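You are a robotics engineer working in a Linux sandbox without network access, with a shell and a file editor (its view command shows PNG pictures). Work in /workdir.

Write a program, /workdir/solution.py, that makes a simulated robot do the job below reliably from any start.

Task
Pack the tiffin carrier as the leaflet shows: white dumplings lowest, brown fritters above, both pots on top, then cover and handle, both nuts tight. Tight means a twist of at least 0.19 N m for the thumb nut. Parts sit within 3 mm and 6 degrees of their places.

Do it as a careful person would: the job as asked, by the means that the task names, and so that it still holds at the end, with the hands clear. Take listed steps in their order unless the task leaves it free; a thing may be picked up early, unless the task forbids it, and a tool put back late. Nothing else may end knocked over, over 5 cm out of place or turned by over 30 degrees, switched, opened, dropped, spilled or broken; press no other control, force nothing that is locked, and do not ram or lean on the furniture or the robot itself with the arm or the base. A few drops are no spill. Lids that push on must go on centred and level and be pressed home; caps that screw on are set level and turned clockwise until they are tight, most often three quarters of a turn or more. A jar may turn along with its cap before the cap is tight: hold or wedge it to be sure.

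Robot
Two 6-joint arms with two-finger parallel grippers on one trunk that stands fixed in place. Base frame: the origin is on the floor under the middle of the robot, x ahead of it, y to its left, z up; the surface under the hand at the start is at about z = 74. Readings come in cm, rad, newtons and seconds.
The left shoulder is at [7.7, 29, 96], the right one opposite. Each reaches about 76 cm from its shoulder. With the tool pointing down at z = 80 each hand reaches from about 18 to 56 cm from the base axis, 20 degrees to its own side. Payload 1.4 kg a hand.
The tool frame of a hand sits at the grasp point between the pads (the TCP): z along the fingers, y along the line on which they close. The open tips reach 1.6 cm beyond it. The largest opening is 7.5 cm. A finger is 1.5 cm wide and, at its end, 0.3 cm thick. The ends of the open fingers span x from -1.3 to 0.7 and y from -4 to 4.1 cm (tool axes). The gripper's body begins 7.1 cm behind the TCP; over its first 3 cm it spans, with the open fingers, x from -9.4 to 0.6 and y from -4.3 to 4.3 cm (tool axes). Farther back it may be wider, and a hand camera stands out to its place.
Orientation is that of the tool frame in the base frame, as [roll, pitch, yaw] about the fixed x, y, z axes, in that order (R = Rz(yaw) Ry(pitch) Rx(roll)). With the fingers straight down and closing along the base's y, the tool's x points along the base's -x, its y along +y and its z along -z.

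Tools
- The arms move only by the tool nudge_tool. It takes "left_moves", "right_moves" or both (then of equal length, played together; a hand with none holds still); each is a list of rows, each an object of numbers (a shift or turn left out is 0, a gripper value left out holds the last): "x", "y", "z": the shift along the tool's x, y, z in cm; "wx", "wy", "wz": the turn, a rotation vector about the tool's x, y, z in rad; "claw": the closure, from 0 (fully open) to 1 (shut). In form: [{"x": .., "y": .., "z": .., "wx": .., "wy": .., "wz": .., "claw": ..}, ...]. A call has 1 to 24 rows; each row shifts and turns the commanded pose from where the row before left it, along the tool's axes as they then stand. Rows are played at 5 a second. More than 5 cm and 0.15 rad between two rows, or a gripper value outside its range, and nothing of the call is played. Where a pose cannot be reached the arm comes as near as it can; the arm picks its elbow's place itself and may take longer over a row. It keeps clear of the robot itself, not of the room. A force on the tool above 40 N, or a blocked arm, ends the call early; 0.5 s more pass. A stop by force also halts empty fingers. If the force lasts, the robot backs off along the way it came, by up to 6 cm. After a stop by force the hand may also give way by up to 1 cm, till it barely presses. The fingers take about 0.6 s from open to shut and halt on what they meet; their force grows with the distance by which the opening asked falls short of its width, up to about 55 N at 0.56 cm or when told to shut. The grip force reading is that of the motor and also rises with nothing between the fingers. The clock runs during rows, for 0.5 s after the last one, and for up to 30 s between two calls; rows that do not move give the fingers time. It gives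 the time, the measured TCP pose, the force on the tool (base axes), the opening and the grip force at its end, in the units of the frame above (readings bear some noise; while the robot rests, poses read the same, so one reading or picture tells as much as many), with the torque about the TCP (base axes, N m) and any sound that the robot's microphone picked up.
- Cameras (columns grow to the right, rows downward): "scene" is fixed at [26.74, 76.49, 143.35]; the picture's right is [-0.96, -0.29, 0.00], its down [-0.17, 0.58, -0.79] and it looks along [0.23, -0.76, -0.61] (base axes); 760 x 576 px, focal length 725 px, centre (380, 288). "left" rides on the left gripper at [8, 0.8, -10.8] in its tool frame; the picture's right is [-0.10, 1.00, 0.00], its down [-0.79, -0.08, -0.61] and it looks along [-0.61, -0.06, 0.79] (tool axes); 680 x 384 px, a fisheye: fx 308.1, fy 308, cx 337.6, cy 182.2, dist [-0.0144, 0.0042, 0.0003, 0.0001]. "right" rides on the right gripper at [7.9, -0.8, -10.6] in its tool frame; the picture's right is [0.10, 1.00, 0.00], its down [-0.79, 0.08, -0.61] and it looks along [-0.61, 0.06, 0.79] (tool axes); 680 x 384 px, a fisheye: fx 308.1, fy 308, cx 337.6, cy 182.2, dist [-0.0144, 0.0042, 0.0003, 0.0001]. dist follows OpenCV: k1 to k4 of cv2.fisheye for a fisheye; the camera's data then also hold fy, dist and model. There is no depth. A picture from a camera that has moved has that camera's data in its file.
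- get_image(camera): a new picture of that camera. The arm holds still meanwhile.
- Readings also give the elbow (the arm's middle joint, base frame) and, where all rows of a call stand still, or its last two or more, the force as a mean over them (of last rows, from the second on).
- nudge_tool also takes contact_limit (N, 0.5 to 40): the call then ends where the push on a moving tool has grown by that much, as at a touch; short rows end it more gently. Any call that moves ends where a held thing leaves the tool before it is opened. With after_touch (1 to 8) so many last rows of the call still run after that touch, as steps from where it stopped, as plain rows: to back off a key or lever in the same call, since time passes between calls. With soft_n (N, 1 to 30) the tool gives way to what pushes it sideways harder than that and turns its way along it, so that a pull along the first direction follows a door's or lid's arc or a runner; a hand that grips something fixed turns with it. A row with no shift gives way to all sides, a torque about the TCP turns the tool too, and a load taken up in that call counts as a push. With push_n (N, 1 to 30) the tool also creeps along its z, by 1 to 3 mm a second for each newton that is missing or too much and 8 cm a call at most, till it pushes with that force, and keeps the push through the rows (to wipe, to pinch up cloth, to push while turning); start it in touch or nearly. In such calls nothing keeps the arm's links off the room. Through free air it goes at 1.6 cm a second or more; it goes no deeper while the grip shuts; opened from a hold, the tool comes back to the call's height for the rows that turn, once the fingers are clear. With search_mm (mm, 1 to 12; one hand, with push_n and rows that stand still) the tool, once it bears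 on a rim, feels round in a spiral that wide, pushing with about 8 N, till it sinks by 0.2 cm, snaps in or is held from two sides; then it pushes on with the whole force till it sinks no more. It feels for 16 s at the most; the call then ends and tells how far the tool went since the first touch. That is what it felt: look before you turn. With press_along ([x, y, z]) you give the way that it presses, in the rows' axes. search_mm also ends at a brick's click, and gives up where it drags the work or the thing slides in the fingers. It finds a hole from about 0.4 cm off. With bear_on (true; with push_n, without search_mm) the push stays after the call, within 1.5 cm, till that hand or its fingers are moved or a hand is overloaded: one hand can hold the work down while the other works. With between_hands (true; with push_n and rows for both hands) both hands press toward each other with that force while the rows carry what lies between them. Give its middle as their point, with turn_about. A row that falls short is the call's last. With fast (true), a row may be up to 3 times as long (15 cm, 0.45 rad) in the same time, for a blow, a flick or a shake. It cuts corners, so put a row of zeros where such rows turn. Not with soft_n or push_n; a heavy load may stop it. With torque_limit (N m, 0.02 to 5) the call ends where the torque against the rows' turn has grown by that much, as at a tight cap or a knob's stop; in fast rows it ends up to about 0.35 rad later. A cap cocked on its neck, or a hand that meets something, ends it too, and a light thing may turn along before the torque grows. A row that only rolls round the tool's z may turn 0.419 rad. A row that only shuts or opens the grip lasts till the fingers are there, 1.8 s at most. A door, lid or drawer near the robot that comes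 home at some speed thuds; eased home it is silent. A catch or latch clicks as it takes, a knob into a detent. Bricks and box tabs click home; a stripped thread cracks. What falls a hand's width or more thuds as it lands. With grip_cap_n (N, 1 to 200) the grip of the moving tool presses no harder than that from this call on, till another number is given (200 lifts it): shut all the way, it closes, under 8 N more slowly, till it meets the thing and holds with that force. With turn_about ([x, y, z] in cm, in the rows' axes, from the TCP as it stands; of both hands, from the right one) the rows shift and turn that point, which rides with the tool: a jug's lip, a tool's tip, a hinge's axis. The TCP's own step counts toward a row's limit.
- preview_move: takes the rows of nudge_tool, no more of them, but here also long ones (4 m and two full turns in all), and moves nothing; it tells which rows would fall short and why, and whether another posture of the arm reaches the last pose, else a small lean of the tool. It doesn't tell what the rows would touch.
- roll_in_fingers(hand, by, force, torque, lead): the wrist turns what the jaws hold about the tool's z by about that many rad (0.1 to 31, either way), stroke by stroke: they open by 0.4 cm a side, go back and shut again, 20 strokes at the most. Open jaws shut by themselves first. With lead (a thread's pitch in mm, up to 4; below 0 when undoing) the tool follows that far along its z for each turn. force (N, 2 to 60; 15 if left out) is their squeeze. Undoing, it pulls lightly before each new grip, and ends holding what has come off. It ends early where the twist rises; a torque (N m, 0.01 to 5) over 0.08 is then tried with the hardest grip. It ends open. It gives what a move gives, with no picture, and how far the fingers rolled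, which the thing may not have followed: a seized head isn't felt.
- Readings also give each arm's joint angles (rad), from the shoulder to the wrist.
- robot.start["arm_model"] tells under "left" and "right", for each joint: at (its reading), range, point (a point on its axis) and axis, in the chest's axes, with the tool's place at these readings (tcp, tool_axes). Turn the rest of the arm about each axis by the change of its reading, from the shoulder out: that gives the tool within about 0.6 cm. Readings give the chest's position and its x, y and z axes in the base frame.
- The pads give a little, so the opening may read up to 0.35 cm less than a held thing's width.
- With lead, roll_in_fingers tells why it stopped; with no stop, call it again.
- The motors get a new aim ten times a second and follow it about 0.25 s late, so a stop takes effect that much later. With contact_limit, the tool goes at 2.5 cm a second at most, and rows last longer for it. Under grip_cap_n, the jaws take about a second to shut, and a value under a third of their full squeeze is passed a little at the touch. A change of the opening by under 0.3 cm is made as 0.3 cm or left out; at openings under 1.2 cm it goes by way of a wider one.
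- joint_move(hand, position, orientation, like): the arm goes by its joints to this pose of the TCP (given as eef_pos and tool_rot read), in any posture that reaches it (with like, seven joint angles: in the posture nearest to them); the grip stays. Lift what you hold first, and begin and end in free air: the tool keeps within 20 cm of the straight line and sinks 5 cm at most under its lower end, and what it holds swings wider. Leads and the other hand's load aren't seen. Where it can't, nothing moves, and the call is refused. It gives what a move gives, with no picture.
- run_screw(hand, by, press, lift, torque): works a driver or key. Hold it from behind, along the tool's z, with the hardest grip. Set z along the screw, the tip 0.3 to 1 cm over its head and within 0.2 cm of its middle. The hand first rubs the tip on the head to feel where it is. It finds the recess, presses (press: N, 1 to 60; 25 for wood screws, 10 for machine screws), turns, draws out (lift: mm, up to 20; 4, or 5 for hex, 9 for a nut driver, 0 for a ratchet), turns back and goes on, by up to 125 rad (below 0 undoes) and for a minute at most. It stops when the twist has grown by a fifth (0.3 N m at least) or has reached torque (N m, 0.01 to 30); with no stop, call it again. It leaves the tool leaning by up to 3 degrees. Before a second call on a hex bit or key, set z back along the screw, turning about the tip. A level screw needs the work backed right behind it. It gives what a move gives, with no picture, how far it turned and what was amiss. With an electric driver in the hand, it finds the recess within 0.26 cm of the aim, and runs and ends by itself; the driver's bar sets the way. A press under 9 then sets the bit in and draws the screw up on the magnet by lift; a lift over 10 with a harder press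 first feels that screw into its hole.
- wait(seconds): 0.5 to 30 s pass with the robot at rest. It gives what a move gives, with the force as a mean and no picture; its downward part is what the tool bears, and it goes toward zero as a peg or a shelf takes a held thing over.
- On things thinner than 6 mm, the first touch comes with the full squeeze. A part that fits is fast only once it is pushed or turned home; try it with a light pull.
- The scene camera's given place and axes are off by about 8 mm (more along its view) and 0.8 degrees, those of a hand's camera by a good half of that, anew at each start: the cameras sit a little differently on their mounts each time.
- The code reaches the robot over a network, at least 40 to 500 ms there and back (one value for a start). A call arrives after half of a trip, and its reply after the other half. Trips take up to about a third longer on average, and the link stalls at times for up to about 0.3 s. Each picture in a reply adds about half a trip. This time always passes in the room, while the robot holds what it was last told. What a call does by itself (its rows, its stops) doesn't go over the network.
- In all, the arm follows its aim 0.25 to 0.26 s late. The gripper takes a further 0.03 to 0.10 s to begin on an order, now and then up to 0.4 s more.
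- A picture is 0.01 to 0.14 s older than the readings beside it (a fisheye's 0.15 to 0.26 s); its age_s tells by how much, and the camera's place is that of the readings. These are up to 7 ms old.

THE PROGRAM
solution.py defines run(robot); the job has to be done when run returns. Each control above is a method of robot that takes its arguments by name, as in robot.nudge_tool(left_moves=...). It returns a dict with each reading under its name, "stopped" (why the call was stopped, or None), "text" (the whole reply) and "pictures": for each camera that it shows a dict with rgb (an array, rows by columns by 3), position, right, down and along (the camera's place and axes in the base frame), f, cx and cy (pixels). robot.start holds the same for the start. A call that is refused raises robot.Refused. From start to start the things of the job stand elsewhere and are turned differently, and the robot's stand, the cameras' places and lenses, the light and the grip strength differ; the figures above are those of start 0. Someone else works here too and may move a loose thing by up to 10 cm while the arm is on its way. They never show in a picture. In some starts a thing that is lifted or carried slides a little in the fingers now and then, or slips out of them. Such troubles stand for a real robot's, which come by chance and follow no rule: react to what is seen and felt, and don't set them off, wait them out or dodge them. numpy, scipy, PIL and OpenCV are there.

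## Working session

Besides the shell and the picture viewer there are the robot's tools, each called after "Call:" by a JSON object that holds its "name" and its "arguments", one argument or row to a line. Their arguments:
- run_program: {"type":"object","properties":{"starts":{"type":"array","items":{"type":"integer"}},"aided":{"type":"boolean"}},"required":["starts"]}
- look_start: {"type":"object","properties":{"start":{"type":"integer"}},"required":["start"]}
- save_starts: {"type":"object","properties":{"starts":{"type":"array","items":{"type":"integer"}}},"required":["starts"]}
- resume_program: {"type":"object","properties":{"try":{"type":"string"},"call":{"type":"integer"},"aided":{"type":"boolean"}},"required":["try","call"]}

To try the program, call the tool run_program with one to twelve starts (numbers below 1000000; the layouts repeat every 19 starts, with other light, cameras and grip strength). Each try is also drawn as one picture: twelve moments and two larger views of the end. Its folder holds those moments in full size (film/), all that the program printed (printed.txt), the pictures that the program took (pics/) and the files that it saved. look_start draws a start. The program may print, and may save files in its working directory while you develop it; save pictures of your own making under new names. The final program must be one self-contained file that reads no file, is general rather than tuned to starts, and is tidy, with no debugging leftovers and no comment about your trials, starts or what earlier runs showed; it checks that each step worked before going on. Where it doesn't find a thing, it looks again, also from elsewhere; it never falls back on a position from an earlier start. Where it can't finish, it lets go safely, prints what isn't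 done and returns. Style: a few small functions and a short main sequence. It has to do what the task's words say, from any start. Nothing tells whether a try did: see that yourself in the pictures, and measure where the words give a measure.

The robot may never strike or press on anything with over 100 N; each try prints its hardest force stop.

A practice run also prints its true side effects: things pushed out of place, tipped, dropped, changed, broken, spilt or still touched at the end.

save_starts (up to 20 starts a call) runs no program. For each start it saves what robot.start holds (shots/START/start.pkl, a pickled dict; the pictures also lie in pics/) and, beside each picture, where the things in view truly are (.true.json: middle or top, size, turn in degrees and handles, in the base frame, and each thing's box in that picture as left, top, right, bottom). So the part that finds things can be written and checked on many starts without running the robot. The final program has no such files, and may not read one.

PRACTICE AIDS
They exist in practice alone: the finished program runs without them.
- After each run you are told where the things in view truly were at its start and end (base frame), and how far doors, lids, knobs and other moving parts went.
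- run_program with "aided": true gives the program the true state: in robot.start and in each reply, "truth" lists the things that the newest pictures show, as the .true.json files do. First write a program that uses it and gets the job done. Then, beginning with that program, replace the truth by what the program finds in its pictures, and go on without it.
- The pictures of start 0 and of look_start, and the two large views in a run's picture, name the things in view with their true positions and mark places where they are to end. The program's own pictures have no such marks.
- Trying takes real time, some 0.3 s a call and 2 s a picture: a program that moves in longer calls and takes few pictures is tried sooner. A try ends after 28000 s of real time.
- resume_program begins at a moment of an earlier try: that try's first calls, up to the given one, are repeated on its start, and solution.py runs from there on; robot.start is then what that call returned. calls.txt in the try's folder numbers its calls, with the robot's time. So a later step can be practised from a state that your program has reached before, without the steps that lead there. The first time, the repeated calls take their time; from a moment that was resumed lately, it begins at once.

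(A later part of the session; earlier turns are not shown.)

```bash
cd /workdir; cat src/h_pack.py src/i_nuts.py src/m_main.py src/z_exp.py; cat tmp/dev.py tmp/vs.py tmp/fake.py tmp/t49.py tmp/x20.py
```

```text
# ---------------------------------------------------------------- tiers, cover and handle

def thread(scene, part, seat):
    """Slides a held part's lugs down the rods, till it sits at a height over the carrier's foot."""
    arm, carrier = part.holder, scene.carrier
    top = TIPS - part.kind.under

    def hand(height):
        options = [carrier.T @ pose(height * UP) @ turn @ inv(part.local) for turn in TURNS[::36]]
        return min(options, key=lambda T: abs(wrap(bearing(T[:3, 2]) - arm.heading(T[:3, 3]))))

    def height():
        print('   holes',(apply(inv(carrier.T) @ part.T, [[ROD, 0, 0], [-ROD, 0, 0]]) - [0,0,top]).round(2).tolist(),'lag',np.degrees(arm.lag).round(1))  #D
        return apply(inv(carrier.T) @ part.T, [[ROD, 0, 0], [-ROD, 0, 0]])[:, 2].max()

    def coax(below, lag=0):
        for radius in (0.15, 0.3, 0.45):
            if height() <= below:
                return True
            wiggle(arm, hand(max(height() - 0.4, seat)), carrier.T[:3, 3], radius, lag + arm.push(1))
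        return height() <= below

    front = -carrier.T[:3, 1] * np.sign(carrier.T[0, 1])
    travel(scene, arm, moved(hand(top + 2.5), 10 * front))
    seen = sight_rods(scene, [check_hold(arm, part)], 0.15, part)
    arm.line(moved(hand(top + 1.8), 2 * front), hand(top + 1.2))
    for attempt in range(4):
        arm.settle(hand(top + 0.8), 0.15, 3, 0.3)
        seen |= sight_rods(scene, [check_hold(arm, part)], 0.1 if attempt == 0 else 0.25, part)
        if not seen and part.kind is not HANDLE:
            raise Trouble("the carrier is not where it was expected")
        arm.line(hand(top + 0.4), lag=arm.lag)
        arm.settle(hand(top + 0.2), 0.06, 6, 0.1)
        lag = arm.lag
        height()  #D
        arm.line(hand(top - 0.4), lag=lag + arm.push(0.3), pace=0.2)
        if coax(top - 0.8, lag):
            break
        arm.line(hand(top + 1.6))
    else:
        raise Trouble(f"the {part.kind.name} does not go onto the rods")
    for goal in np.linspace(top - 1, seat, int((top - seat) / 3) + 2)[1:]:
        arm.line(hand(goal), lag=arm.push(1), pace=0.8)
        coax(goal + 0.6)
    let_go(part)


def threaded(scene, part):
    """Whether a part has the rods through its lugs."""
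    x, y, z = apply(inv(scene.carrier.T), part.T[:3, 3])
    return part.kind.lugged and np.hypot(x, y) < 1.5 and z + part.kind.under < TIPS - 0.8


def seated(scene, kind, seat):
    """Looks whether a part of a kind sits on the rods at a height, and if so notes it as packed."""
    part = Thing(kind, scene.carrier.T @ pose(seat * UP))
    view = study_rods(scene, part)
    place = scene.carrier.T @ pose(seat * UP)
    T, share = search(kind.outline, place, [view], [0.1, 0.1, 0.3, 1.5, 1.5, 0.5], tries=5)
    print('   seated?',kind.name,twist(inv(place)@T)*[1,1,1,57,57,57],round(share,2))  #D
    if share < 0.6 or abs(T[2, 3] - place[2, 3]) > 0.3 or tilt(T) > 3:
        return False
    loose = scene.on(None, kind)
    if not scene.missing(kind):
        scene.things.remove(min(loose[::-1], key=lambda t: norm(t.middle - part.middle) > 8))
    part.put(place, scene.carrier)
    scene.things.append(part)
    return True


def stack(scene, kind, seat):
    """Puts a tier, the cover or the handle onto the rods."""
    def place_costs(arm, part):
        way = TIPS - kind.under + 1 - seat
        cost = hand_costs(scene, arm, part, scene.carrier.T @ pose(seat * UP), kind.grips, kind.width + 1.2,
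                          (0, way / 2, way))
        return np.where(kind.grips[..., 2, 2] < -0.7, cost, np.inf)     # steep enough for the camera to see its top

    if not seated(scene, kind, seat):
        thread(scene, bring(scene, kind, place_costs), seat)
        if not seated(scene, kind, seat):
            raise Trouble(f"the {kind.name} does not sit right")


# ---------------------------------------------------------------- dumplings, fritters and pots

DROPS = (0.05, 0.4, 0.8, 1.2)       # how high over its well a thing may be let go, where the fingers lack room


def in_well(part, T):
    """Whether a thing sits in the well at T."""
    x, y, z = apply(inv(T), part.middle) - part.kind.height / 2 * UP
    print('   in well?',part.kind.name,np.round([x,y,z],2),round(tilt(part.T),1))  #D
    return np.hypot(x, y) < 0.3 and tilt(part.T) < 4.5 and z < 0.3 if part.kind is POT else np.hypot(x, y) < 0.6 and z < 0.4


def nest(scene, part, well):
    """Sets a held ball or pot into a well of the topmost tier, and looks where it ends."""
    arm, kind, top = part.holder, part.kind, scene.stack()[-1]
    tier = Thing(top.kind, top.T)
    cost, turn, drop = min(((*holding(scene, part, tier.T @ pose(well + drop * UP), (0, 3, 6)), drop) for drop in DROPS),
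                           key=lambda option: option[0] + 1.5 * option[2])
    print('   nest',round(cost,1),drop)  #D
    if np.isinf(cost):
        raise Trouble(f"the {kind.name} cannot be set into its well in this grip")

    def hand(height):
        return pose(apply(tier.T, well + height * UP), top.T[:3, :3]) @ turn @ inv(part.local)

    travel(scene, arm, hand(6))
    refit(tier, [check_hold(arm, part)], [0.3, 0.3, 0.2, 0.7, 0.7, 2], 0.35)
    lower(arm, hand(drop))
    if kind is POT and part.T[2, 3] - apply(tier.T, well)[2] > drop + 0.25:
        wiggle(arm, hand(drop), part.middle, 0.25, arm.push(0.5))
    let_go(part)
    arm.line(moved(arm.T, 3 * UP))
    arm.open(7.5)
    view = arm.look()
    part.put(tier.T @ pose(well))
    refit(tier, [view], [0.2, 0.2, 0.2, 0.7, 0.7, 1], 0.3)
    refit(part, [view], [0.3, 0.3, 0.1, 4, 4, 0.1], 0.4)
    part.put(top.T @ inv(tier.T) @ part.T)


def fill(scene, kind):
    """Fills the wells of the topmost tier, the far ones first."""
    tier = scene.stack()[-1]
    wells = sorted(WELLS[tier.kind], key=lambda well: -norm(apply(tier.T, well) - scene.right.chain.base))

    def empty_wells():
        for well in wells:
            T = tier.T @ pose(well)
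            there = [t for t in scene.things if t.kind is kind and norm(t.T[:3, 3] - T[:3, 3]) < 1.5]
            if there and (there[0].holder or in_well(there[0], T)):
                there[0].put(T, scene.carrier)
            else:
                yield well

    def place_costs(arm, part):
        cost = np.min([1.5 * drop + hand_costs(scene, arm, part, tier.T @ pose(empty[0] + drop * UP), kind.grips,
                                               kind.width + 0.6, (0, 3, 6)) for drop in DROPS], 0)
        return cost + 4 * (kind.grips[..., 2, 2] > -0.6)     # better steep enough for the camera to see the tier

    for _ in range(len(wells) + 3):
        empty = list(empty_wells())
        if not empty:
            return
        nest(scene, bring(scene, kind, place_costs), empty[0])
    raise Trouble(f"a {kind.name} does not stay in its well")


# ---------------------------------------------------------------- the nuts

TWIST = 0.3     # N m asked of the wrist for a tight nut, with a margin for the joints' friction
JAWS = 3.7      # the opening between two strokes


def sweep(scene, arm, hand, nut, limit=1.0):
    """The widest range of headings through which hand(heading) can be turned round a nut."""
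    points = scene.obstacles(nut)
    high = points[points[:, 2] > scene.carrier.T[2, 3] + LUG + 0.3]
    radial, runs = arm.heading(hand(0)[:3, 3]), [[]]
    for heading in radial + np.arange(-64, 65, 4):
        T = hand(heading)
        if strain(arm, T) < limit and min(hand_room(arm, T, points) - 0.5, hand_room(arm, T, high, JAWS)) > 0.8:
            runs[-1].append(heading)
        else:
            runs.append([])
    run = max(runs, key=len) or [radial]
    return run[0], run[-1]


def start_nut(scene, nut, x):
    """Slides a held nut onto the tip of the rod at x."""
    arm, carrier = nut.holder, scene.carrier

    def hand(height):
        grip = inv(nut.local)
        return pose(apply(carrier.T, [x, 0, TIPS + height]), yawed(heading - bearing(grip[:3, 2]))) @ grip

    def height():
        print('   nut at',(apply(inv(carrier.T), nut.T[:3, 3])-[x,0,TIPS]).round(2),'lag',np.degrees(arm.lag).round(1))  #D
        return nut.T[2, 3] - carrier.T[2, 3] - TIPS

    tip = carrier.T @ pose([x, 0, TIPS])
    heading = bearing((tip @ holding(scene, nut, tip, (0, 2))[1] @ inv(nut.local))[:3, 2])
    travel(scene, arm, moved(hand(2), -2 * toward(heading)))
    for attempt in range(4):
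        arm.line(hand(1.2))
        arm.settle(hand(0.9), 0.2, 2, 0.3)
        if not sight_rods(scene, [check_hold(arm, nut)], 0.15):
            raise Trouble("the carrier is not where it was expected")
        arm.line(hand(0.4), lag=arm.lag)
        arm.settle(hand(0.25), 0.06, 6, 0.1)
        height()  #D
        arm.line(hand(-0.3), lag=arm.lag + arm.push(1), pace=0.2)
        for radius in (0.12, 0.25):
            if height() > -0.45:
                wiggle(arm, hand(-0.5), nut.T[:3, 3], radius, arm.push(1))
        if height() < -0.4:
            check_hold(arm, nut)
            if norm(nut.T[:2, 3] - apply(carrier.T, [x, 0, 0])[:2]) < 0.45 and height() < -0.3 and tilt(nut.T) < 12:
                let_go(nut)
                return nut.put(carrier.T @ pose([x, 0, TIPS - 0.6]), carrier)
    raise Trouble("the nut does not go onto its rod")


def place_nut(scene, x):
    """Puts a nut on the rod at x."""
    def place_costs(arm, part):
        cost = hand_costs(scene, arm, part, scene.carrier.T @ pose([x, 0, TIPS - 0.6]), NUT.grips, JAWS, (0, 2))
        lean = np.degrees(np.arctan2(-NUT.grips[..., 2, 0], -NUT.grips[..., 2, 2]))
        return np.where(abs(lean - 48) < 22, cost + abs(lean - 50) / 40, np.inf)    # so that the camera sees the rod

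    if not nut_at(scene, x):
        start_nut(scene, bring(scene, NUT, place_costs), x)


def nut_at(scene, x):
    return next((nut for nut in scene.on(scene.carrier, NUT) if nut.local[0, 3] * x > 0), None)


def twist_once(arm, axis, degrees):
    """Turns the gripped nut clockwise and lets go of it; tells whether it took the full twist."""
    grip, tight = arm.T, False
    axis[:2] -= grip[:2, 1] * (grip[:3, 1] @ (axis + UP - grip[:3, 3]))
    try:
        arm.line(*[round_about(axis, -a) @ grip for a in np.linspace(0, degrees, 9)[1:]], lag=arm.push(0.5), torque_limit=TWIST)
    except Trouble as stop:
        if "torque" not in str(stop):
            raise
        tight = True
    planes = np.array([grip[:3, 1], arm.T[:3, 1]])
    turned = wrap(bearing(grip[:3, 2]) - bearing(arm.T[:3, 2]))
    r=arm.reply; print('   stroke',arm.robot.n,axis,round(turned,1),tight,'F',r[arm.side+'_wrist_force'],'M',r[arm.side+'_ft_torque'],'g',r[arm.side+'_finger_force'],arm.width,np.degrees(arm.lag).round(1))  #D
    if turned > 30:     # the axis lies in the fingers' middle plane, both before and after
        axis[:2] += 0.7 * np.linalg.solve(planes[:, :2], (planes * ([grip[:3, 3], arm.T[:3, 3]] - axis - UP)).sum(1))
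    arm.open(JAWS)
    return turned, tight


def turn_nut(scene, nut, turns):
    """Turns a nut clockwise, stroke by stroke, till it is tight. Returns the degrees turned, at most so many turns."""
    carrier = scene.carrier
    axis = np.r_[nut.T[:2, 3], carrier.T[2, 3] + LUG]

    def hand(heading, lean):
        return pose(axis, yawed(heading)) @ pose([0.2, 0, 0]) @ round_grip(0.7, lean)

    options = [(arm, lean, *sweep(scene, arm, lambda heading: hand(heading, lean), nut, 0.7))
               for arm in scene.arms for lean in range(40, 73, 8)]
    arm, lean, low, high = max(options, key=lambda option: option[3] - option[2])
    print('   strokes',arm.side,lean,low,high)  #D
    if high - low < 20:
        raise Trouble("the nut is out of reach")
    travel(scene, arm, moved(hand(high, lean), 3 * UP))
    arm.open(JAWS)
    T, share = search(nut_outline, nut.T, [arm.look()], [0.3, 0.3, 0.3, 0.5, 0.5, 0.1])
    print('   nut seen',T[:3,3]-axis,round(share,2))  #D
    if share > 0.45:
        axis[:2] = T[:2, 3]
    lower(arm, hand(high, lean))
    total, stops = 0, 0
    while total < 360 * turns and stops < 2:
        if total:
            arm.line(*[hand(heading, lean) for heading in np.linspace(bearing(arm.T[:3, 2]), high, 9)[1:]])
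            arm.settle(hand(high, lean), 0.25, 2, 0.1)
        arm.shut(40)
        if not gripped(arm, NUT):
            scene.things.remove(nut)
            raise Trouble("the nut is not on its rod")
        turned, tight = twist_once(arm, axis, high - low)
        total, stops = total + max(turned, 1), (stops + 1 if turned < 25 else 1) * tight
    arm.line(moved(arm.T, 3.5 * UP))
    carrier.put(moved(carrier.T, np.r_[axis[:2] - nut.T[:2, 3], 0] / 2))
    return total, stops


def fasten(scene):
    """Puts both nuts on, runs them down, and tightens them in turn till neither turns any more."""
    for x in (ROD, -ROD):
        place_nut(scene, x)
    firm = 0
    for visit in range(10):
        study_rods(scene)
        nut = nut_at(scene, ROD * (-1) ** (visit + 1))
        gap = nut.local[2, 3] - LUG
        total, tight = turn_nut(scene, nut, 5.4 if gap > 0.3 and visit == 0 else 9)
        nut.put(scene.carrier.T @ pose([nut.local[0, 3], 0, LUG + (not tight) * 0.2]), scene.carrier)
        firm = firm + 1 if tight and total < 50 else int(bool(tight))
        print('  visit',visit,round(total),tight,firm)  #D
        if firm >= 3:
            return
    raise Trouble("the nuts do not get tight")


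# ---------------------------------------------------------------- the job

STEPS = [("finding the parts", survey),
         ("the lowest tier", stack, FOUR, 0.8), ("the dumplings", fill, DUMPLING),
         ("the middle tier", stack, FOUR, 5.4), ("the fritters", fill, FRITTER),
         ("the top tier", stack, TWO, 10.0), ("the pots", fill, POT),
         ("the cover", stack, COVER, 14.65), ("the handle", stack, HANDLE, 15.37), ("the nuts", fasten)]


def free_hands(scene):
    """Sets down what the hands hold, and lifts them clear."""
    for arm in sorted(scene.arms, key=lambda arm: bool(scene.held(arm))):
        arm.rest()
        part = scene.held(arm)
        if not part:
            arm.bear(0)
            arm.open(min(arm.width + 1.2, 7.5))
            arm.line(moved(arm.T, np.clip(97 - arm.T[2, 3], 0, 4.5) * UP))
        elif gripped(arm, part.kind) and not threaded(scene, part):
            arm.line(moved(arm.T, 2 * UP))
            set_down(scene, part, sum(resting(scene, part), []))
        else:
            let_go(part)


def recover(scene, attempt):
    """Frees the hands and looks for everything anew, each time from somewhat different places."""
    free_hands(scene)
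    scene.aside = (0, 0, 4, -4)[attempt % 4] if scene.carrier else (0, 5, -5)[attempt % 3]
    if scene.carrier:
        views = tour(scene, OVERVIEW)
        find_carrier(scene, views)
        take_stock(scene, views)


def persist(scene, name, action, *details):
    """Tries a step until it has worked; tells whether it has."""
    for attempt in range(8):
        try:
            if attempt:
                recover(scene, attempt)
            action(scene, *details)
< truncated lines 341-382 >
...3,:3]@C[:3,:3].T)).round(1),file=s.tr,flush=True)
            if 'left_eef_pos' in r: s.prev=r
            for l in r.get('text','').split('\n'):
                if l and not l.startswith(('t:','left_','right_','chest','right joints','left joints')) and k!='get_image': print('   TEXT',s.n,l[:260])
            return r
        return f
_look=Arm.look
def look(A):
    v=_look(A); tag=sys._getframe(1).f_code.co_name; R=A.robot
    with open('views.pkl','ab') as f: pickle.dump(dict(n=R.n,side=A.side,bent=v.bent,opening=v.opening,chain=dict(A.chain.__dict__),tag=tag,truth=R.last,things=[(t.kind.name,t.T) for t in SC[0].things]),f)
    if tag!='tour': print('snap',R.n,R.t,tag,A.side[0],A.T[:3,3].round(1),A.width,*[f"{t['name'][:4]}{t['name'][-2:]}{t['centre']}y{t['yaw']:.0f}t{t['tilt']}".replace(' ','') for t in R.last if norm(np.array(t['centre'])-A.T[:3,3])<11 and not (tag in('study_rods','turn_nut') and t['name'][:4] in('rice','unni','chut'))])
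    return v
Arm.look=look; SC=[]
KINDS={k.name:k for k in (CARRIER,FOUR,TWO,COVER,HANDLE,DUMPLING,FRITTER,POT,NUT)}
def dump(scene):
    T=scene.things; code=lambda h: None if h is None else h.side if isinstance(h,Arm) else T.index(h)
    return dict(things=[(t.kind.name,t.local,code(t.holder)) for t in T],floor=scene.floor,leaflet=scene.leaflet,
                arms=[dict(side=A.side,aimed=A.aimed,swing=A.swing,q=A.q,width=A.width,chain=dict(A.chain.__dict__)) for A in scene.arms])
def load(D,robot):
    sc=_Scene.__new__(_Scene); arms=[]
    for d in D['arms']:
        A=Arm.__new__(Arm); A.__dict__.update(d); A.chain=Chain.__new__(Chain); A.chain.__dict__.update(d['chain']); A.robot=robot; arms.append(A)
    sc.arms=sc.left,sc.right=tuple(arms); sc.floor,sc.leaflet,sc.aside,sc.troubles=D['floor'],D['leaflet'],0,(Trouble,robot.Refused)
    sc.things=[Thing(KINDS[n],T) for n,T,h in D['things']]
    for t,(n,T,h) in zip(sc.things,D['things']): t.holder=None if h is None else getattr(sc,h) if isinstance(h,str) else sc.things[h]
    sc.carrier=[t for t in sc.things if t.kind is CARRIER][0]; return sc
def checkpoint(scene,k):
    R=scene.left.robot; R.wait(seconds=.5); k+=DONE[0]
    pickle.dump(dump(scene)|dict(n=R.n,k=k),open(f'ck{k}.pkl','wb')); print(f'==== step {k} done, call {R.n} t {R.t} cpu {time.process_time():.0f} wall {time.time()-T0:.0f}')
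    if k==1: print('things',[(t.kind.name[:5],t.T[:3,3].round(1).tolist(),round(tilt(t.T))) for t in scene.things])
_Scene=Scene; _run=run; DONE=[0]; _persist=persist
def persist(scene,name,action,*d):
    def act(*a):
        try: action(*a)
        except Trouble as e: print('   from','/'.join(f.name for f in traceback.extract_tb(e.__traceback__)[1:]),'call',scene.left.robot.n); raise
    return _persist(scene,name,act,*d)
def run(robot):
    global Scene,T0
    so=sys.stdout; sys.stdout=open('out.txt','w',buffering=1); T0=time.time()
    try:
        if RESUME:
            D=pickle.load(open('/workdir/runs/'+RESUME,'rb')); spy=Spy(robot,D['n']); sc=load(D,spy); DONE[0]=D['k']
            for A in sc.arms: A.take(robot.start); spy.cmd[A.side]=A.chain.fk(A.aimed)
        else: spy=Spy(robot); sc=_Scene(spy)
        STEPS[:]=STEPS[DONE[0]:LAST]+([('probe',PROBE)] if PROBE else [])
        SC.append(sc); Scene=lambda r:sc; _run(spy)
    except Exception: traceback.print_exc(file=sys.stdout)
    sys.stdout.close(); sys.stdout=so
    L=open('out.txt').read().split('\n'); print(sum(l.startswith('Trouble') for l in L),'troubles;',L[-2][:150])
import sys,pickle,json,glob,os,time
for _f in sorted(glob.glob('/workdir/src/[a-y]_*.py')): exec(compile(open(_f).read(),_f,'exec'))
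from scipy.optimize import least_squares
np.set_printoptions(precision=2,suppress=True,linewidth=160)
def truth(s):
    T={}
    for c in ['scene','left','right']:
        for t in json.load(open(f'/workdir/shots/{s%19}/pics/000_{c}.true.json'))['things']:
            T[(t['name'],tuple(t['centre']))]=t
    return list(T.values())
def start(s): return pickle.load(open(f'/workdir/shots/{s}/start.pkl','rb'))
def circ(r,n=48,z=0):
    a=np.linspace(0,2*np.pi,n,endpoint=False); return np.c_[r*np.cos(a),r*np.sin(a),np.full(n,z)]
def dots(m,uv,col=(0,255,255),s=1,o=(0,0),r=0):
    for u in np.atleast_2d(uv):
        if np.isfinite(u).all() and abs(u).max()<5000: cv2.circle(m,(int(round((u[0]-o[0]+.5)*s-.5)),int(round((u[1]-o[1]+.5)*s-.5))),r,col,-1)
def sheet(t,cols,name='tmp/sheet.png'):
    h=max(a.shape[0] for a in t); w=max(a.shape[1] for a in t)
    t=[cv2.copyMakeBorder(a if a.ndim==3 else cv2.cvtColor(a,cv2.COLOR_GRAY2BGR),0,h-a.shape[0],0,w-a.shape[1],0) for a in t]
    while len(t)%cols: t.append(t[0]*0)
    cv2.imwrite('/workdir/'+name,np.vstack([np.hstack(t[i:i+cols]) for i in range(0,len(t),cols)]))
def label(m,s): cv2.putText(m,str(s),(4,16),0,.55,(0,255,255),1); return m
def oldviews(run,s,chains=None):
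    log=pickle.load(open(run+'/log.pkl','rb')); st=start(s)
    chains=chains or {k:Chain(st,k) for k in('left','right')}; V=[]; last={}
    for l in log:
        if l['cam']=='scene': continue
        c=chains[l['side']]; q=c.ik(l['T'],l['q']); q=l['q'] if q is None else q
        b=q+c.sag(q); b[0]-=np.clip(q[0]-last.get(l['side'],c.at[0]),-c.PLAY,c.PLAY); last[l['side']]=q[0]
        v=View(l['pic'],c,b,l['width']); v.log=l; V.append(v)
    return chains,V
def retone(v):
    lab = cv2.cvtColor(cv2.GaussianBlur(v.rgb.astype(np.float32) / 255, (0, 0), 0.6), cv2.COLOR_RGB2Lab)
    v.tones = np.dstack([lab[..., 0], 1.5 * cv2.GaussianBlur(lab[..., 1:], (0, 0), 0.6)])
    if not hasattr(v.chain,'level'): v.chain.level=np.eye(4)
    v.chain.mass,v.chain.centre=0,np.zeros(3)
    v.mask=v.clear(); return v
def ortho(v,T,w,h,res,grid=1.0,g=0.8):
    a,b=np.meshgrid(np.arange(-w/2,w/2,res),np.arange(h/2,-h/2,-res))
    px=v.pixel(apply(T,np.stack([a,b,0*a],-1))).astype(np.float32)
    m=cv2.remap((255*(v.rgb[...,::-1]/255.)**g).astype(np.uint8),px,None,cv2.INTER_CUBIC)
    if grid:
      for x in np.arange(-int(w/2),w/2,grid):
        for y in np.arange(-int(h/2),h/2,grid): cv2.circle(m,(int(round((x+w/2)/res)),int(round((h/2-y)/res))),1 if (x%5 or y%5) else 2,(0,0,255),-1)
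    return m
def views(run):
    out=[]; chains={}
    for d in pickle.load(open(run+'/views.pkl','rb')):
        v=View.__new__(View); v.__dict__.update(d)
        if v.side not in chains: c=chains[v.side]=Chain.__new__(Chain); c.__dict__.update(d['chain'])
        v.chain=chains[v.side]; out.append(retone(v))
    return out
def bgr(v,g=0.8): return np.ascontiguousarray((255*(v.rgb[...,::-1]/255.)**g).astype(np.uint8))
SURV=[0,2,3,5,6,8,11,12,13,14,16,18]
def survey_views(s,run='042'):
    st,raw=pickle.load(open(f'/workdir/runs/{run}_start{s}/survey.pkl','rb'))
    ch={k:Chain(st,k) for k in('left','right')}; V=[]
    for r in raw: v=View(r['pic'],ch[r['side']],r['bent'],r['opening']); v.side=r['side']; v.truth=r['truth']; V.append(v)
    return ch,V
def calibrated(s):
    ch,V=survey_views(s); E,S,P=pickle.load(open(f'/workdir/tmp/cal/{s}.pkl','rb'))
    for k in ch: ch[k].errors=E[k]; ch[k].level=E.get('level',np.eye(4))
    for v,x in zip(V,S): v.slack=x; v.update()
    return ch,V,P
def all_truth(s,V):
    T={(t['name'],tuple(t['centre'])):t for t in truth(s)}
    for v in V:
        for t in v.truth:
            if not any(k[0]==t['name'] and norm(np.array(k[1])-t['centre'])<.5 for k in T): T[(t['name'],tuple(t['centre']))]=t
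    return list(T.values())
KINDS={k.name:k for k in (CARRIER,FOUR,TWO,COVER,HANDLE,DUMPLING,FRITTER,POT,NUT)}
_REC={}
def records(run):
    if run not in _REC:
        R=_REC[run]={}; f=open(f'/workdir/runs/{run}/views.pkl','rb')
        while True:
            try: d=pickle.load(f); R[d['n']]=d
            except EOFError: break
    return _REC[run]
def view(run,n):
    d=records(run)[n]; c=Chain.__new__(Chain); c.__dict__.update(d['chain']); P=sorted([f[:-4] for f in glob.glob(f'/workdir/runs/{run}/pics/*.png') if '/000_' not in f],key=lambda f:int(f.split('/')[-1].split('_')[0])); N=sorted(records(run)); p=P[N.index(n)-len(N)]; assert p.endswith(d['side'])
    pic=json.load(open(p+'.json')); pic['rgb']=np.ascontiguousarray(cv2.imread(p+'.png')[...,::-1])
    v=View(pic,c,d['bent'],d['opening']); v.n,v.tag,v.side,v.truth=n,d['tag'],d['side'],d['truth']; v.things=[Thing(KINDS[k],T) for k,T in d['things']]; return v
def overlay(v,things=None,s=1,near=16):
    m=cv2.resize(bgr(v),None,fx=s,fy=s,interpolation=cv2.INTER_CUBIC)
    for t in (v.things if things is None else things):
        if things is not None or norm(t.T[:2,3]-v.hand[:2,3])<near:
            o=t.kind.outline(apply(inv(t.T),v.T[:3,3])); dots(m,v.pixel(apply(t.T,o[:,:3])),s=s,r=int(s>1))
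    return label(np.ascontiguousarray(m[::-1,::-1]),f'{v.n} {v.tag} {v.side}')
def ck(run,k): return pickle.load(open(f'/workdir/runs/{run}/ck{k}.pkl','rb'))
exec(open('/workdir/tmp/dev.py').read())
t=[]
for a in sys.argv[1:]:
    if ':' in a:
        run,ns=a.split(':'); run=run.replace('_','_start')
        t+=[overlay(view(run,int(n.rstrip('p'))),[] if n.endswith('p') else None) for n in ns.split(',')]
sheet(t,2)
# planner test without physics or vision
exec(open('/workdir/tmp/dev.py').read())
import traceback
class Fake:
    class Refused(Exception): pass
    def __init__(s,st): s.start=st; s.n=0; s.rows=0
WORST=[9,'']
def fake_play(A,angles,pace,**o):
    A.robot.n+=1
    if 'torque_limit' in o:
        nut=min(SC.on(SC.carrier,NUT),key=lambda t:norm(t.T[:3,3]-A.T[:3,3])); nut.n=getattr(nut,'n',0)+1
        if nut.n>3: raise Trouble('torque')
    A.q=angles[-1]+A.chain.droop(angles[-1]); A.swing=A.q[0]; A.aimed=angles[-1]
Arm.play=fake_play; Arm.anchor=lambda A:None; Arm.rest=lambda A:None
def _open(A,w): A.width=w
def _shut(A,f):
    t=min(SC.things,key=lambda t:norm(t.cloud-A.T[:3,3]).min()+3*(t.holder is SC.carrier and t.kind is not NUT)+3*(t is SC.carrier)); A.width=t.kind.width
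Arm.open=_open; Arm.shut=_shut; Arm.look=lambda A:None
Arm.settle=lambda A,T,*a,**k:A.line(T)
_push=Arm.push; Arm.push=lambda A,f:0
refit=lambda *a,**k:None
def check_hold(arm,part): pass
sight_rods=lambda *a,**k:True
def size_up(kind,guess,views): return EX[0].T,1
EX=[0]; _examine=examine
def examine(scene,part): EX[0]=part; _examine(scene,part)
def search(shape,guess,views,spread,**k):
    if shape is nut_outline: return guess,1
    return guess,float(any(t.kind.outline is shape and norm(t.T[:3,3]-guess[:3,3])<.5 for t in SC.things))
checkpoint=lambda sc,k:print('== step',k,'cpu',round(time.process_time()-T0),'calls',sc.left.robot.n)
KINDS={k.name:k for k in (CARRIER,FOUR,TWO,COVER,HANDLE,DUMPLING,FRITTER,POT,NUT)}
def fake_scene(s):
    global SC
    st=start(s); SC=sc=Scene(Fake(st))
    if os.path.exists(f'tmp/cal/{s}.pkl'):
        E,S,P=pickle.load(open(f'/workdir/tmp/cal/{s}.pkl','rb'))
        for A in sc.arms: A.chain.errors=E[A.side]; A.chain.level=E.get('level',np.eye(4))
        sc.leaflet=P[cKDTree(P).query(P,5)[0][:,-1]<2][::3]
    th,sc.floor=pickle.load(open(f'tmp/cal/{s}_things.pkl','rb'))
    sc.things=[Thing(KINDS[n],T) for n,T in th]; sc.carrier=c=sc.things[0]
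    c.put(pose([*c.T[:2,3],TABLE],yawed(wrap(bearing(c.T[:3,0])+90,180)-90)))
    return sc
if __name__=='__main__' and len(sys.argv)>1:
  for s in eval(sys.argv[1]):
    print('######## layout',s); T0=time.process_time(); sc=fake_scene(s)
    for k,(name,action,*d) in enumerate(STEPS[1:]):
        try: action(sc,*d); checkpoint(sc,name)
        except Trouble as e:
            print('TROUBLE',name,e,'/'.join(f.name for f in traceback.extract_tb(e.__traceback__)[1:])); break
exec(open('/workdir/tmp/dev.py').read())
def ends_of(kind):
    def ends(eye):
        o = kind.outline(eye)
        return o[norm(o[:, :2]) > 7.3]
    return ends
def spin(kind,T,views,span,stepd=2):
    ends=ends_of(kind); out=[]
    for a in np.arange(-span,span+.1,stepd):
        U=fit(ends,T@pose(R=yawed(a)),views,[.04,.04,.04,.2,.2,1],(5,3,2))[0]; out.append((support(ends,U,views),a,U))
    return out
for s in (1,7,9,10,15,17,5,8,11,13,16):
    run=f'043_start{s}'; R=records(run); N=sorted(R); D=ck(run,1); C=[T for n,T,h in D['things'] if n=='carrier'][0]
    tc=[t for t in truth(s) if t['name'].startswith('tiff')][0]; dy=wrap(bearing(C[:3,0])-tc['yaw'],180); k=0
    for a in N:
        d=R[a]
        if d['tag'] not in('check_hold',) or d['opening']>1 or (s==16 and 260<a<740 or s==16 and a>800): continue
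        v=view(run,a); tr=[t for t in d['truth'] if 'well' in t['name'] and norm(t['centre']-v.hand[:3,3])<9]
        if not tr: continue
        p=min([t for t in v.things if t.kind in WELLS],key=lambda t:norm(t.middle-v.hand[:3,3])); t0=time.time()
        T,sh=search(tier_outline,p.T,[v],[.3,.3,.3,4,4,5],tries=6)
        o=spin(FOUR,T,[v],16); err=lambda T:wrap(bearing(T[:3,0])-dy-tr[0]['yaw'],180)
        b=max(o,key=lambda x:x[0]); r=max([x[0] for x in o if abs(err(x[2])-err(b[2]))>2.5])
        U,sh2=fit(tier_outline,b[2],[v],[.1,.1,.1,1,1,1],(3,2,2))
        T0=U@pose(R=yawed(-err(U))); px=v.pixel(apply(T0,[[ROD,0,3.72],[-ROD,0,3.72]])); e=apply(inv(T0),v.T[:3,3]); near=px[int(e[0]<0)]
        print(s,a,v.side[0],f'az {wrap(bearing(e),180):.0f} h {e[2]:.1f} r {norm(near-v.centre):.0f} {near.round()} err0 {err(T):.1f} -> {err(b[2]):.1f} {err(U):.1f} sup {b[0]:.2f} rival {r:.2f} share {sh:.2f} {sh2:.2f} {time.time()-t0:.1f}s')
def probe(scene):
    """tighten further in small steps, then undo, reading the torque"""
    for x in (ROD,-ROD):
        study_rods(scene); nut=nut_at(scene,x); axis=np.r_[nut.T[:2,3],scene.carrier.T[2,3]+LUG]
        hand=lambda heading,lean: pose(axis,yawed(heading))@pose([0.2,0,0])@round_grip(0.7,lean)
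        arm,lean,low,high=max([(arm,lean,*sweep(scene,arm,lambda h:hand(h,lean),nut,0.7)) for arm in scene.arms for lean in range(40,73,8)],key=lambda o:o[3]-o[2])
        h0=high-4 if x>0 else low+4; sg=-1 if x>0 else 1
        travel(scene,arm,moved(hand(h0,lean),3*UP)); arm.open(JAWS)
        T,share=search(nut_outline,nut.T,[arm.look()],[0.3,0.3,0.3,0.5,0.5,0.1]); print('nut',T[:3,3]-axis,share)
        if share>.45: axis[:2]=T[:2,3]
        lower(arm,hand(h0,lean)); arm.shut(200); T=arm.T; arm.look(); r=arm.robot.wait(seconds=.5); s=arm.side
        print('PROBE',s,sg,lean,'M0',r[s+'_ft_torque'],r[s+'_finger_force'])
        for a in range(3,min(62,int(high-low-4)),3):
            arm.line(round_about(axis,sg*a)@T); r0=arm.reply; r=arm.robot.wait(seconds=.5); arm.take(r)
            print('P',a,round(sg*wrap(bearing(arm.T[:3,2])-bearing(T[:3,2])),1),arm.T[:3,3]-(round_about(axis,sg*a)@T)[:3,3],r[s+'_wrist_force'],r[s+'_ft_torque'],np.degrees(arm.lag).round(1),wrench(arm,axis+UP))
            if a%12==0: arm.look()
            if abs(r[s+'_ft_torque'][2])>.9: break
        arm.open(JAWS); arm.line(moved(arm.T,3.5*UP))
def wrench(A,p):
    T,P,X=A.chain.links(A.q); tau=A.lag*Chain.STIFFNESS; p=p+T[:3,3]-A.T[:3,3]
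    J=np.c_[np.cross(X,p-P)@T[:3,1]/100,X@UP][4:]
    return np.linalg.solve(J,tau[4:]).round(3)
PROBE=probe
```

```bash
cd /workdir; tail -32 src/m_main.py; head -30 src/z_exp.py; cp -r src old/src043; nproc; free -g
```

```text
    if scene.carrier:
        views = tour(scene, OVERVIEW)
        find_carrier(scene, views)
        take_stock(scene, views)


def persist(scene, name, action, *details):
    """Tries a step until it has worked; tells whether it has."""
    for attempt in range(8):
        try:
            if attempt:
                recover(scene, attempt)
            action(scene, *details)
            return True
        except scene.troubles as trouble:
            print(f"Trouble with {name}: {trouble}.")
    return False


def withdraw(scene):
    free_hands(scene)
    for arm in scene.arms:
        park(scene, arm)


def run(robot):
    scene, steps = Scene(robot), list(STEPS)
    while steps and persist(scene, *steps[0]):
        checkpoint(scene, len(STEPS) - len(steps) + 1)  #D
        steps.pop(0)
    persist(scene, "taking the hands away", withdraw)
    print("Not done: " + ", ".join(step[0] for step in steps) + "." if steps else "The carrier is packed.")


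import pickle, sys, os, time, traceback
np.set_printoptions(precision=2,suppress=True,linewidth=200)
RESUME=None; PROBE=None; LAST=99
class Spy:
    def __init__(s,robot,n=0): s.r=robot; s.start=robot.start; s.Refused=robot.Refused; s.n=n; s.cmd={}; s.prev=robot.start; s.tr=open('trace.txt','w'); s.last=[]; s.t=0
    def __getattr__(s,k):
        def f(**kw):
            try: r=getattr(s.r,k)(**kw)
            except s.Refused as e: s.n+=1; print('   REFUSED',s.n,k,str(e)[:200]); raise
            s.n+=1; s.last=r.get('truth') or []; s.t=r.get('t',s.t)
            if k=='nudge_tool':
                for side in ('left','right'):
                    if side+'_moves' in kw:
                        C=s.cmd.get(side); C=read_pose(s.prev if 'left_eef_pos' in s.prev else r,side) if C is None else C
                        for w in kw[side+'_moves']: C=C@step(np.array([w.get(a,0.) for a in('x','y','z','wx','wy','wz')]))
                        if r.get('stopped'): C=read_pose(r,side)
                        s.cmd[side]=C; P=read_pose(r,side)
                        print(s.n,r['t'],'/'.join(sys._getframe(i).f_code.co_name for i in (2,3,4)),side[0],len(kw[side+'_moves']),P[:3,3],'lag',P[:3,3]-C[:3,3],np.degrees(rotvec(P[:3,:3]@C[:3,:3].T)).round(1),'F',r[side+'_wrist_force'],'M',r[side+'_ft_torque'],'w',r[side+'_gripper_width'],r[side+'_finger_force'],file=s.tr,flush=True)
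            if k=='joint_move':
                side=kw['hand']; C=pose(kw['position'],Rotation.from_euler('xyz',kw['orientation']).as_matrix()); s.cmd[side]=C; P=read_pose(r,side)
                print(s.n,r['t'],'anchor',side[0],P[:3,3],'lag',P[:3,3]-C[:3,3],np.degrees(rotvec(P[:3,:3]@C[:3,:3].T)).round(1),file=s.tr,flush=True)
            if 'left_eef_pos' in r: s.prev=r
            for l in r.get('text','').split('\n'):
                if l and not l.startswith(('t:','left_','right_','chest','right joints','left joints')) and k!='get_image': print('   TEXT',s.n,l[:260])
            return r
        return f
_look=Arm.look
def look(A):
2
               total        used        free      shared  buff/cache   available
Mem:               3           0           3           0           0           3
Swap:              0           0           0
```

```bash
cd /workdir; ls runs | grep 043; grep -v '^snap\|holes\|seen' runs/043_start8/out.txt | cut -c1-220 | head -120
```

```text
043_start1
043_start10
043_start11
043_start13
043_start15
043_start16
043_start17
043_start4
043_start5
043_start7
043_start8
043_start9
==== step 1 done, call 113 t 170.5 cpu 24 wall 236
things [('carri', [64.6, -11.0, 74.0], 0), ('fritt', [42.4, -20.2, 74.8], 0), ('fritt', [44.7, -12.2, 74.7], 0), ('fritt', [44.0, -27.8, 74.8], 0), ('dumpl', [51.7, -24.7, 74.7], 0), ('pot', [70.3, 7.3, 74.9], 1), ('frit
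   rods by [-0.08  0.04 -0.    0.    0.02  0.41] 0.92 112
   seated? four-well tier [ 0.01 -0.03  0.08  1.09  0.53 -0.01] 0.15
  bring four-well tier [43.56 29.75 75.23] left inf (np.int64(0), np.int64(0)) [array([0.1, inf]), array([0.8, 0.5])] 0.8
   refit four-well tier [43.55 29.89 75.29] by [ 0.14  0.04  0.06  0.44 -0.16 -0.91] 0.76
   hold four-well tier 0.17 [43.8  30.3  79.43] 1.5 by [ 0.37  0.11  0.01  0.78 -0.49  2.01] 0.72
   hold four-well tier 0.17 [32.04 -0.08 83.12] 1.9 by [-0.05 -0.16 -0.12 -1.37 -0.34  1.71] 0.86
   refit four-well tier [32.05 -0.13 83.02] by [ 0.04 -0.02 -0.1   0.31 -0.02 -0.03] 0.9
   hold four-well tier 0.26 [31.72 -0.32 83.12] 2.2 by [ 0.05 -0.21  0.14  0.67 -1.25 -0.93] 0.91
   hold four-well tier 0.26 [ 54.72 -11.16  90.71] 0.9 by [-0.01  0.01  0.02  0.1   0.03  0.15] 0.91
   rods by [ 0.21 -0.09  0.    0.    0.   -0.08] 0.15 128
   hold four-well tier 0.26 [ 64.6  -10.87  88.49] 0.2 by [0.   0.   0.   0.03 0.02 0.05] 0.93
   rods by [ 0.1  -0.11 -0.    0.    0.   -0.02] 0.93 97
   rods by [-0.07 -0.02 -0.   -0.   -0.    0.4 ] 0.88 112
   seated? four-well tier [-0.04 -0.08 -0.04 -0.06  0.17 -0.57] 0.91
==== step 2 done, call 190 t 281.0 cpu 25 wall 409
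  bring dumpling [ 51.66 -24.73  74.74] right 1.4 (np.int64(2), np.int64(9)) [array([inf, inf]), array([0.2, 0.9])] None
   refit dumpling [ 51.43 -24.77  74.81] by [-0.23 -0.04  0.07  0.03 -0.16  0.  ] 0.9
   hold dumpling 3.04 [ 51.35 -24.54  78.25] 11.8 by [ 0.1   0.11 -0.26 -3.06 10.91  0.14] 0.71
   nest 1.0 0.4
   hold dumpling 3.04 [66.97 -8.46 81.71] 0.4 by [ 0.06  0.    0.01 -0.02  0.67  0.  ] 0.76
   refit four-well tier [ 64.36 -10.93  74.72] by [ 0.   -0.16 -0.08 -0.14 -0.01 -0.  ] 0.86
   refit four-well tier [ 64.42 -10.95  74.8 ] by [0.02 0.05 0.08 0.09 0.15 0.  ] 0.9
   refit dumpling [66.41 -8.38 75.26] by [ 0.06 -0.25 -0.01  1.25  0.33 -0.  ] 0.86
   in well? dumpling [ 0.05 -0.33 -0.1 ] 1.2
  bring dumpling [ 51.4  -18.34  74.78] right 1.5 (np.int64(2), np.int64(8)) [array([ 1., inf]), array([0.2, 1.1])] None
   travel spare -0.3 2 right [65.54 -9.26 84.33] [ 49.5  -18.68  82.58]
   refit dumpling [ 51.08 -18.39  74.83] by [-0.32 -0.04  0.06  0.03 -0.23  0.  ] 0.98
   hold dumpling 2.93 [ 51.99 -18.16  78.45] 20.2 by [  1.12   0.26  -0.14   2.7  -20.13  -0.3 ] 0.52
   nest inf 0.05
   from fill/nest call 238
Trouble with the dumplings: the dumpling cannot be set into its well in this grip.
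   hold dumpling 2.93 [ 60.78 -45.28  78.91] 10.3 by [ 0.69  0.15 -0.19  1.45 -9.66 -0.24] 0.68
  bring dumpling [ 51.14 -11.9   74.73] right 1.5 (np.int64(1), np.int64(9)) [array([0.5, inf]), array([0.2, 1. ])] None
   refit dumpling [ 50.85 -11.94  74.79] by [-0.29 -0.03  0.06  0.02 -0.21  0.  ] 0.82
   hold dumpling 2.9 [ 50.63 -12.03  78.1 ] 11.0 by [ 0.05  0.02 -0.25 -1.05 10.54  0.04] 0.58
   nest 1.0 0.4
   hold dumpling 2.9 [ 67.58 -12.96  81.71] 10.4 by [  0.76   0.1    0.05   0.36 -10.36  -0.09] 0.71
   refit four-well tier [ 64.44 -10.92  74.7 ] by [ 0.02  0.13 -0.1  -0.16 -0.02  0.27] 0.88
   refit four-well tier [ 64.5  -10.91  74.84] by [-0.    0.06  0.15  0.05  0.01 -0.06] 0.91
   refit dumpling [ 66.76 -13.14  75.22] by [-0.11 -0.29 -0.02  1.47 -0.58 -0.  ] 0.78
   in well? dumpling [-0.13 -0.38 -0.17] 1.5
  bring dumpling [50.43 -2.46 74.85] right 3.2 (np.int64(7), np.int64(6)) [array([0.3, 5. ]), array([0.2, 2.9])] None
   refit dumpling [50.3  -2.53 74.89] by [-0.13 -0.07  0.03  0.05 -0.09  0.  ] 0.88
   hold dumpling 2.93 [50.58 -2.12 78.2 ] 9.5 by [ 0.58  0.47 -0.36  5.09 -8.29 -0.03] 0.64
   nest inf 0.05
   from fill/nest call 360
Trouble with the dumplings: the dumpling cannot be set into its well in this grip.
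Trouble with the dumplings: there is no place to leave the dumpling.
Trouble with the dumplings: there is no place to leave the dumpling.
Trouble with the dumplings: there is no place to leave the dumpling.
Trouble with the dumplings: there is no place to leave the dumpling.
Trouble with the dumplings: there is no place to leave the dumpling.
Trouble with the dumplings: there is no place to leave the dumpling.
   from withdraw/free_hands/set_down call 398
Trouble with taking the hands away: there is no place to leave the dumpling.
Trouble with taking the hands away: there is no place to leave the dumpling.
Trouble with taking the hands away: there is no place to leave the dumpling.
Trouble with taking the hands away: there is no place to leave the dumpling.
Trouble with taking the hands away: there is no place to leave the dumpling.
Trouble with taking the hands away: there is no place to leave the dumpling.
Trouble with taking the hands away: there is no place to leave the dumpling.
Trouble with taking the hands away: there is no place to leave the dumpling.
Not done: the dumplings, the middle tier, the fritters, the top tier, the pots, the cover, the handle, the nuts, probe.
```

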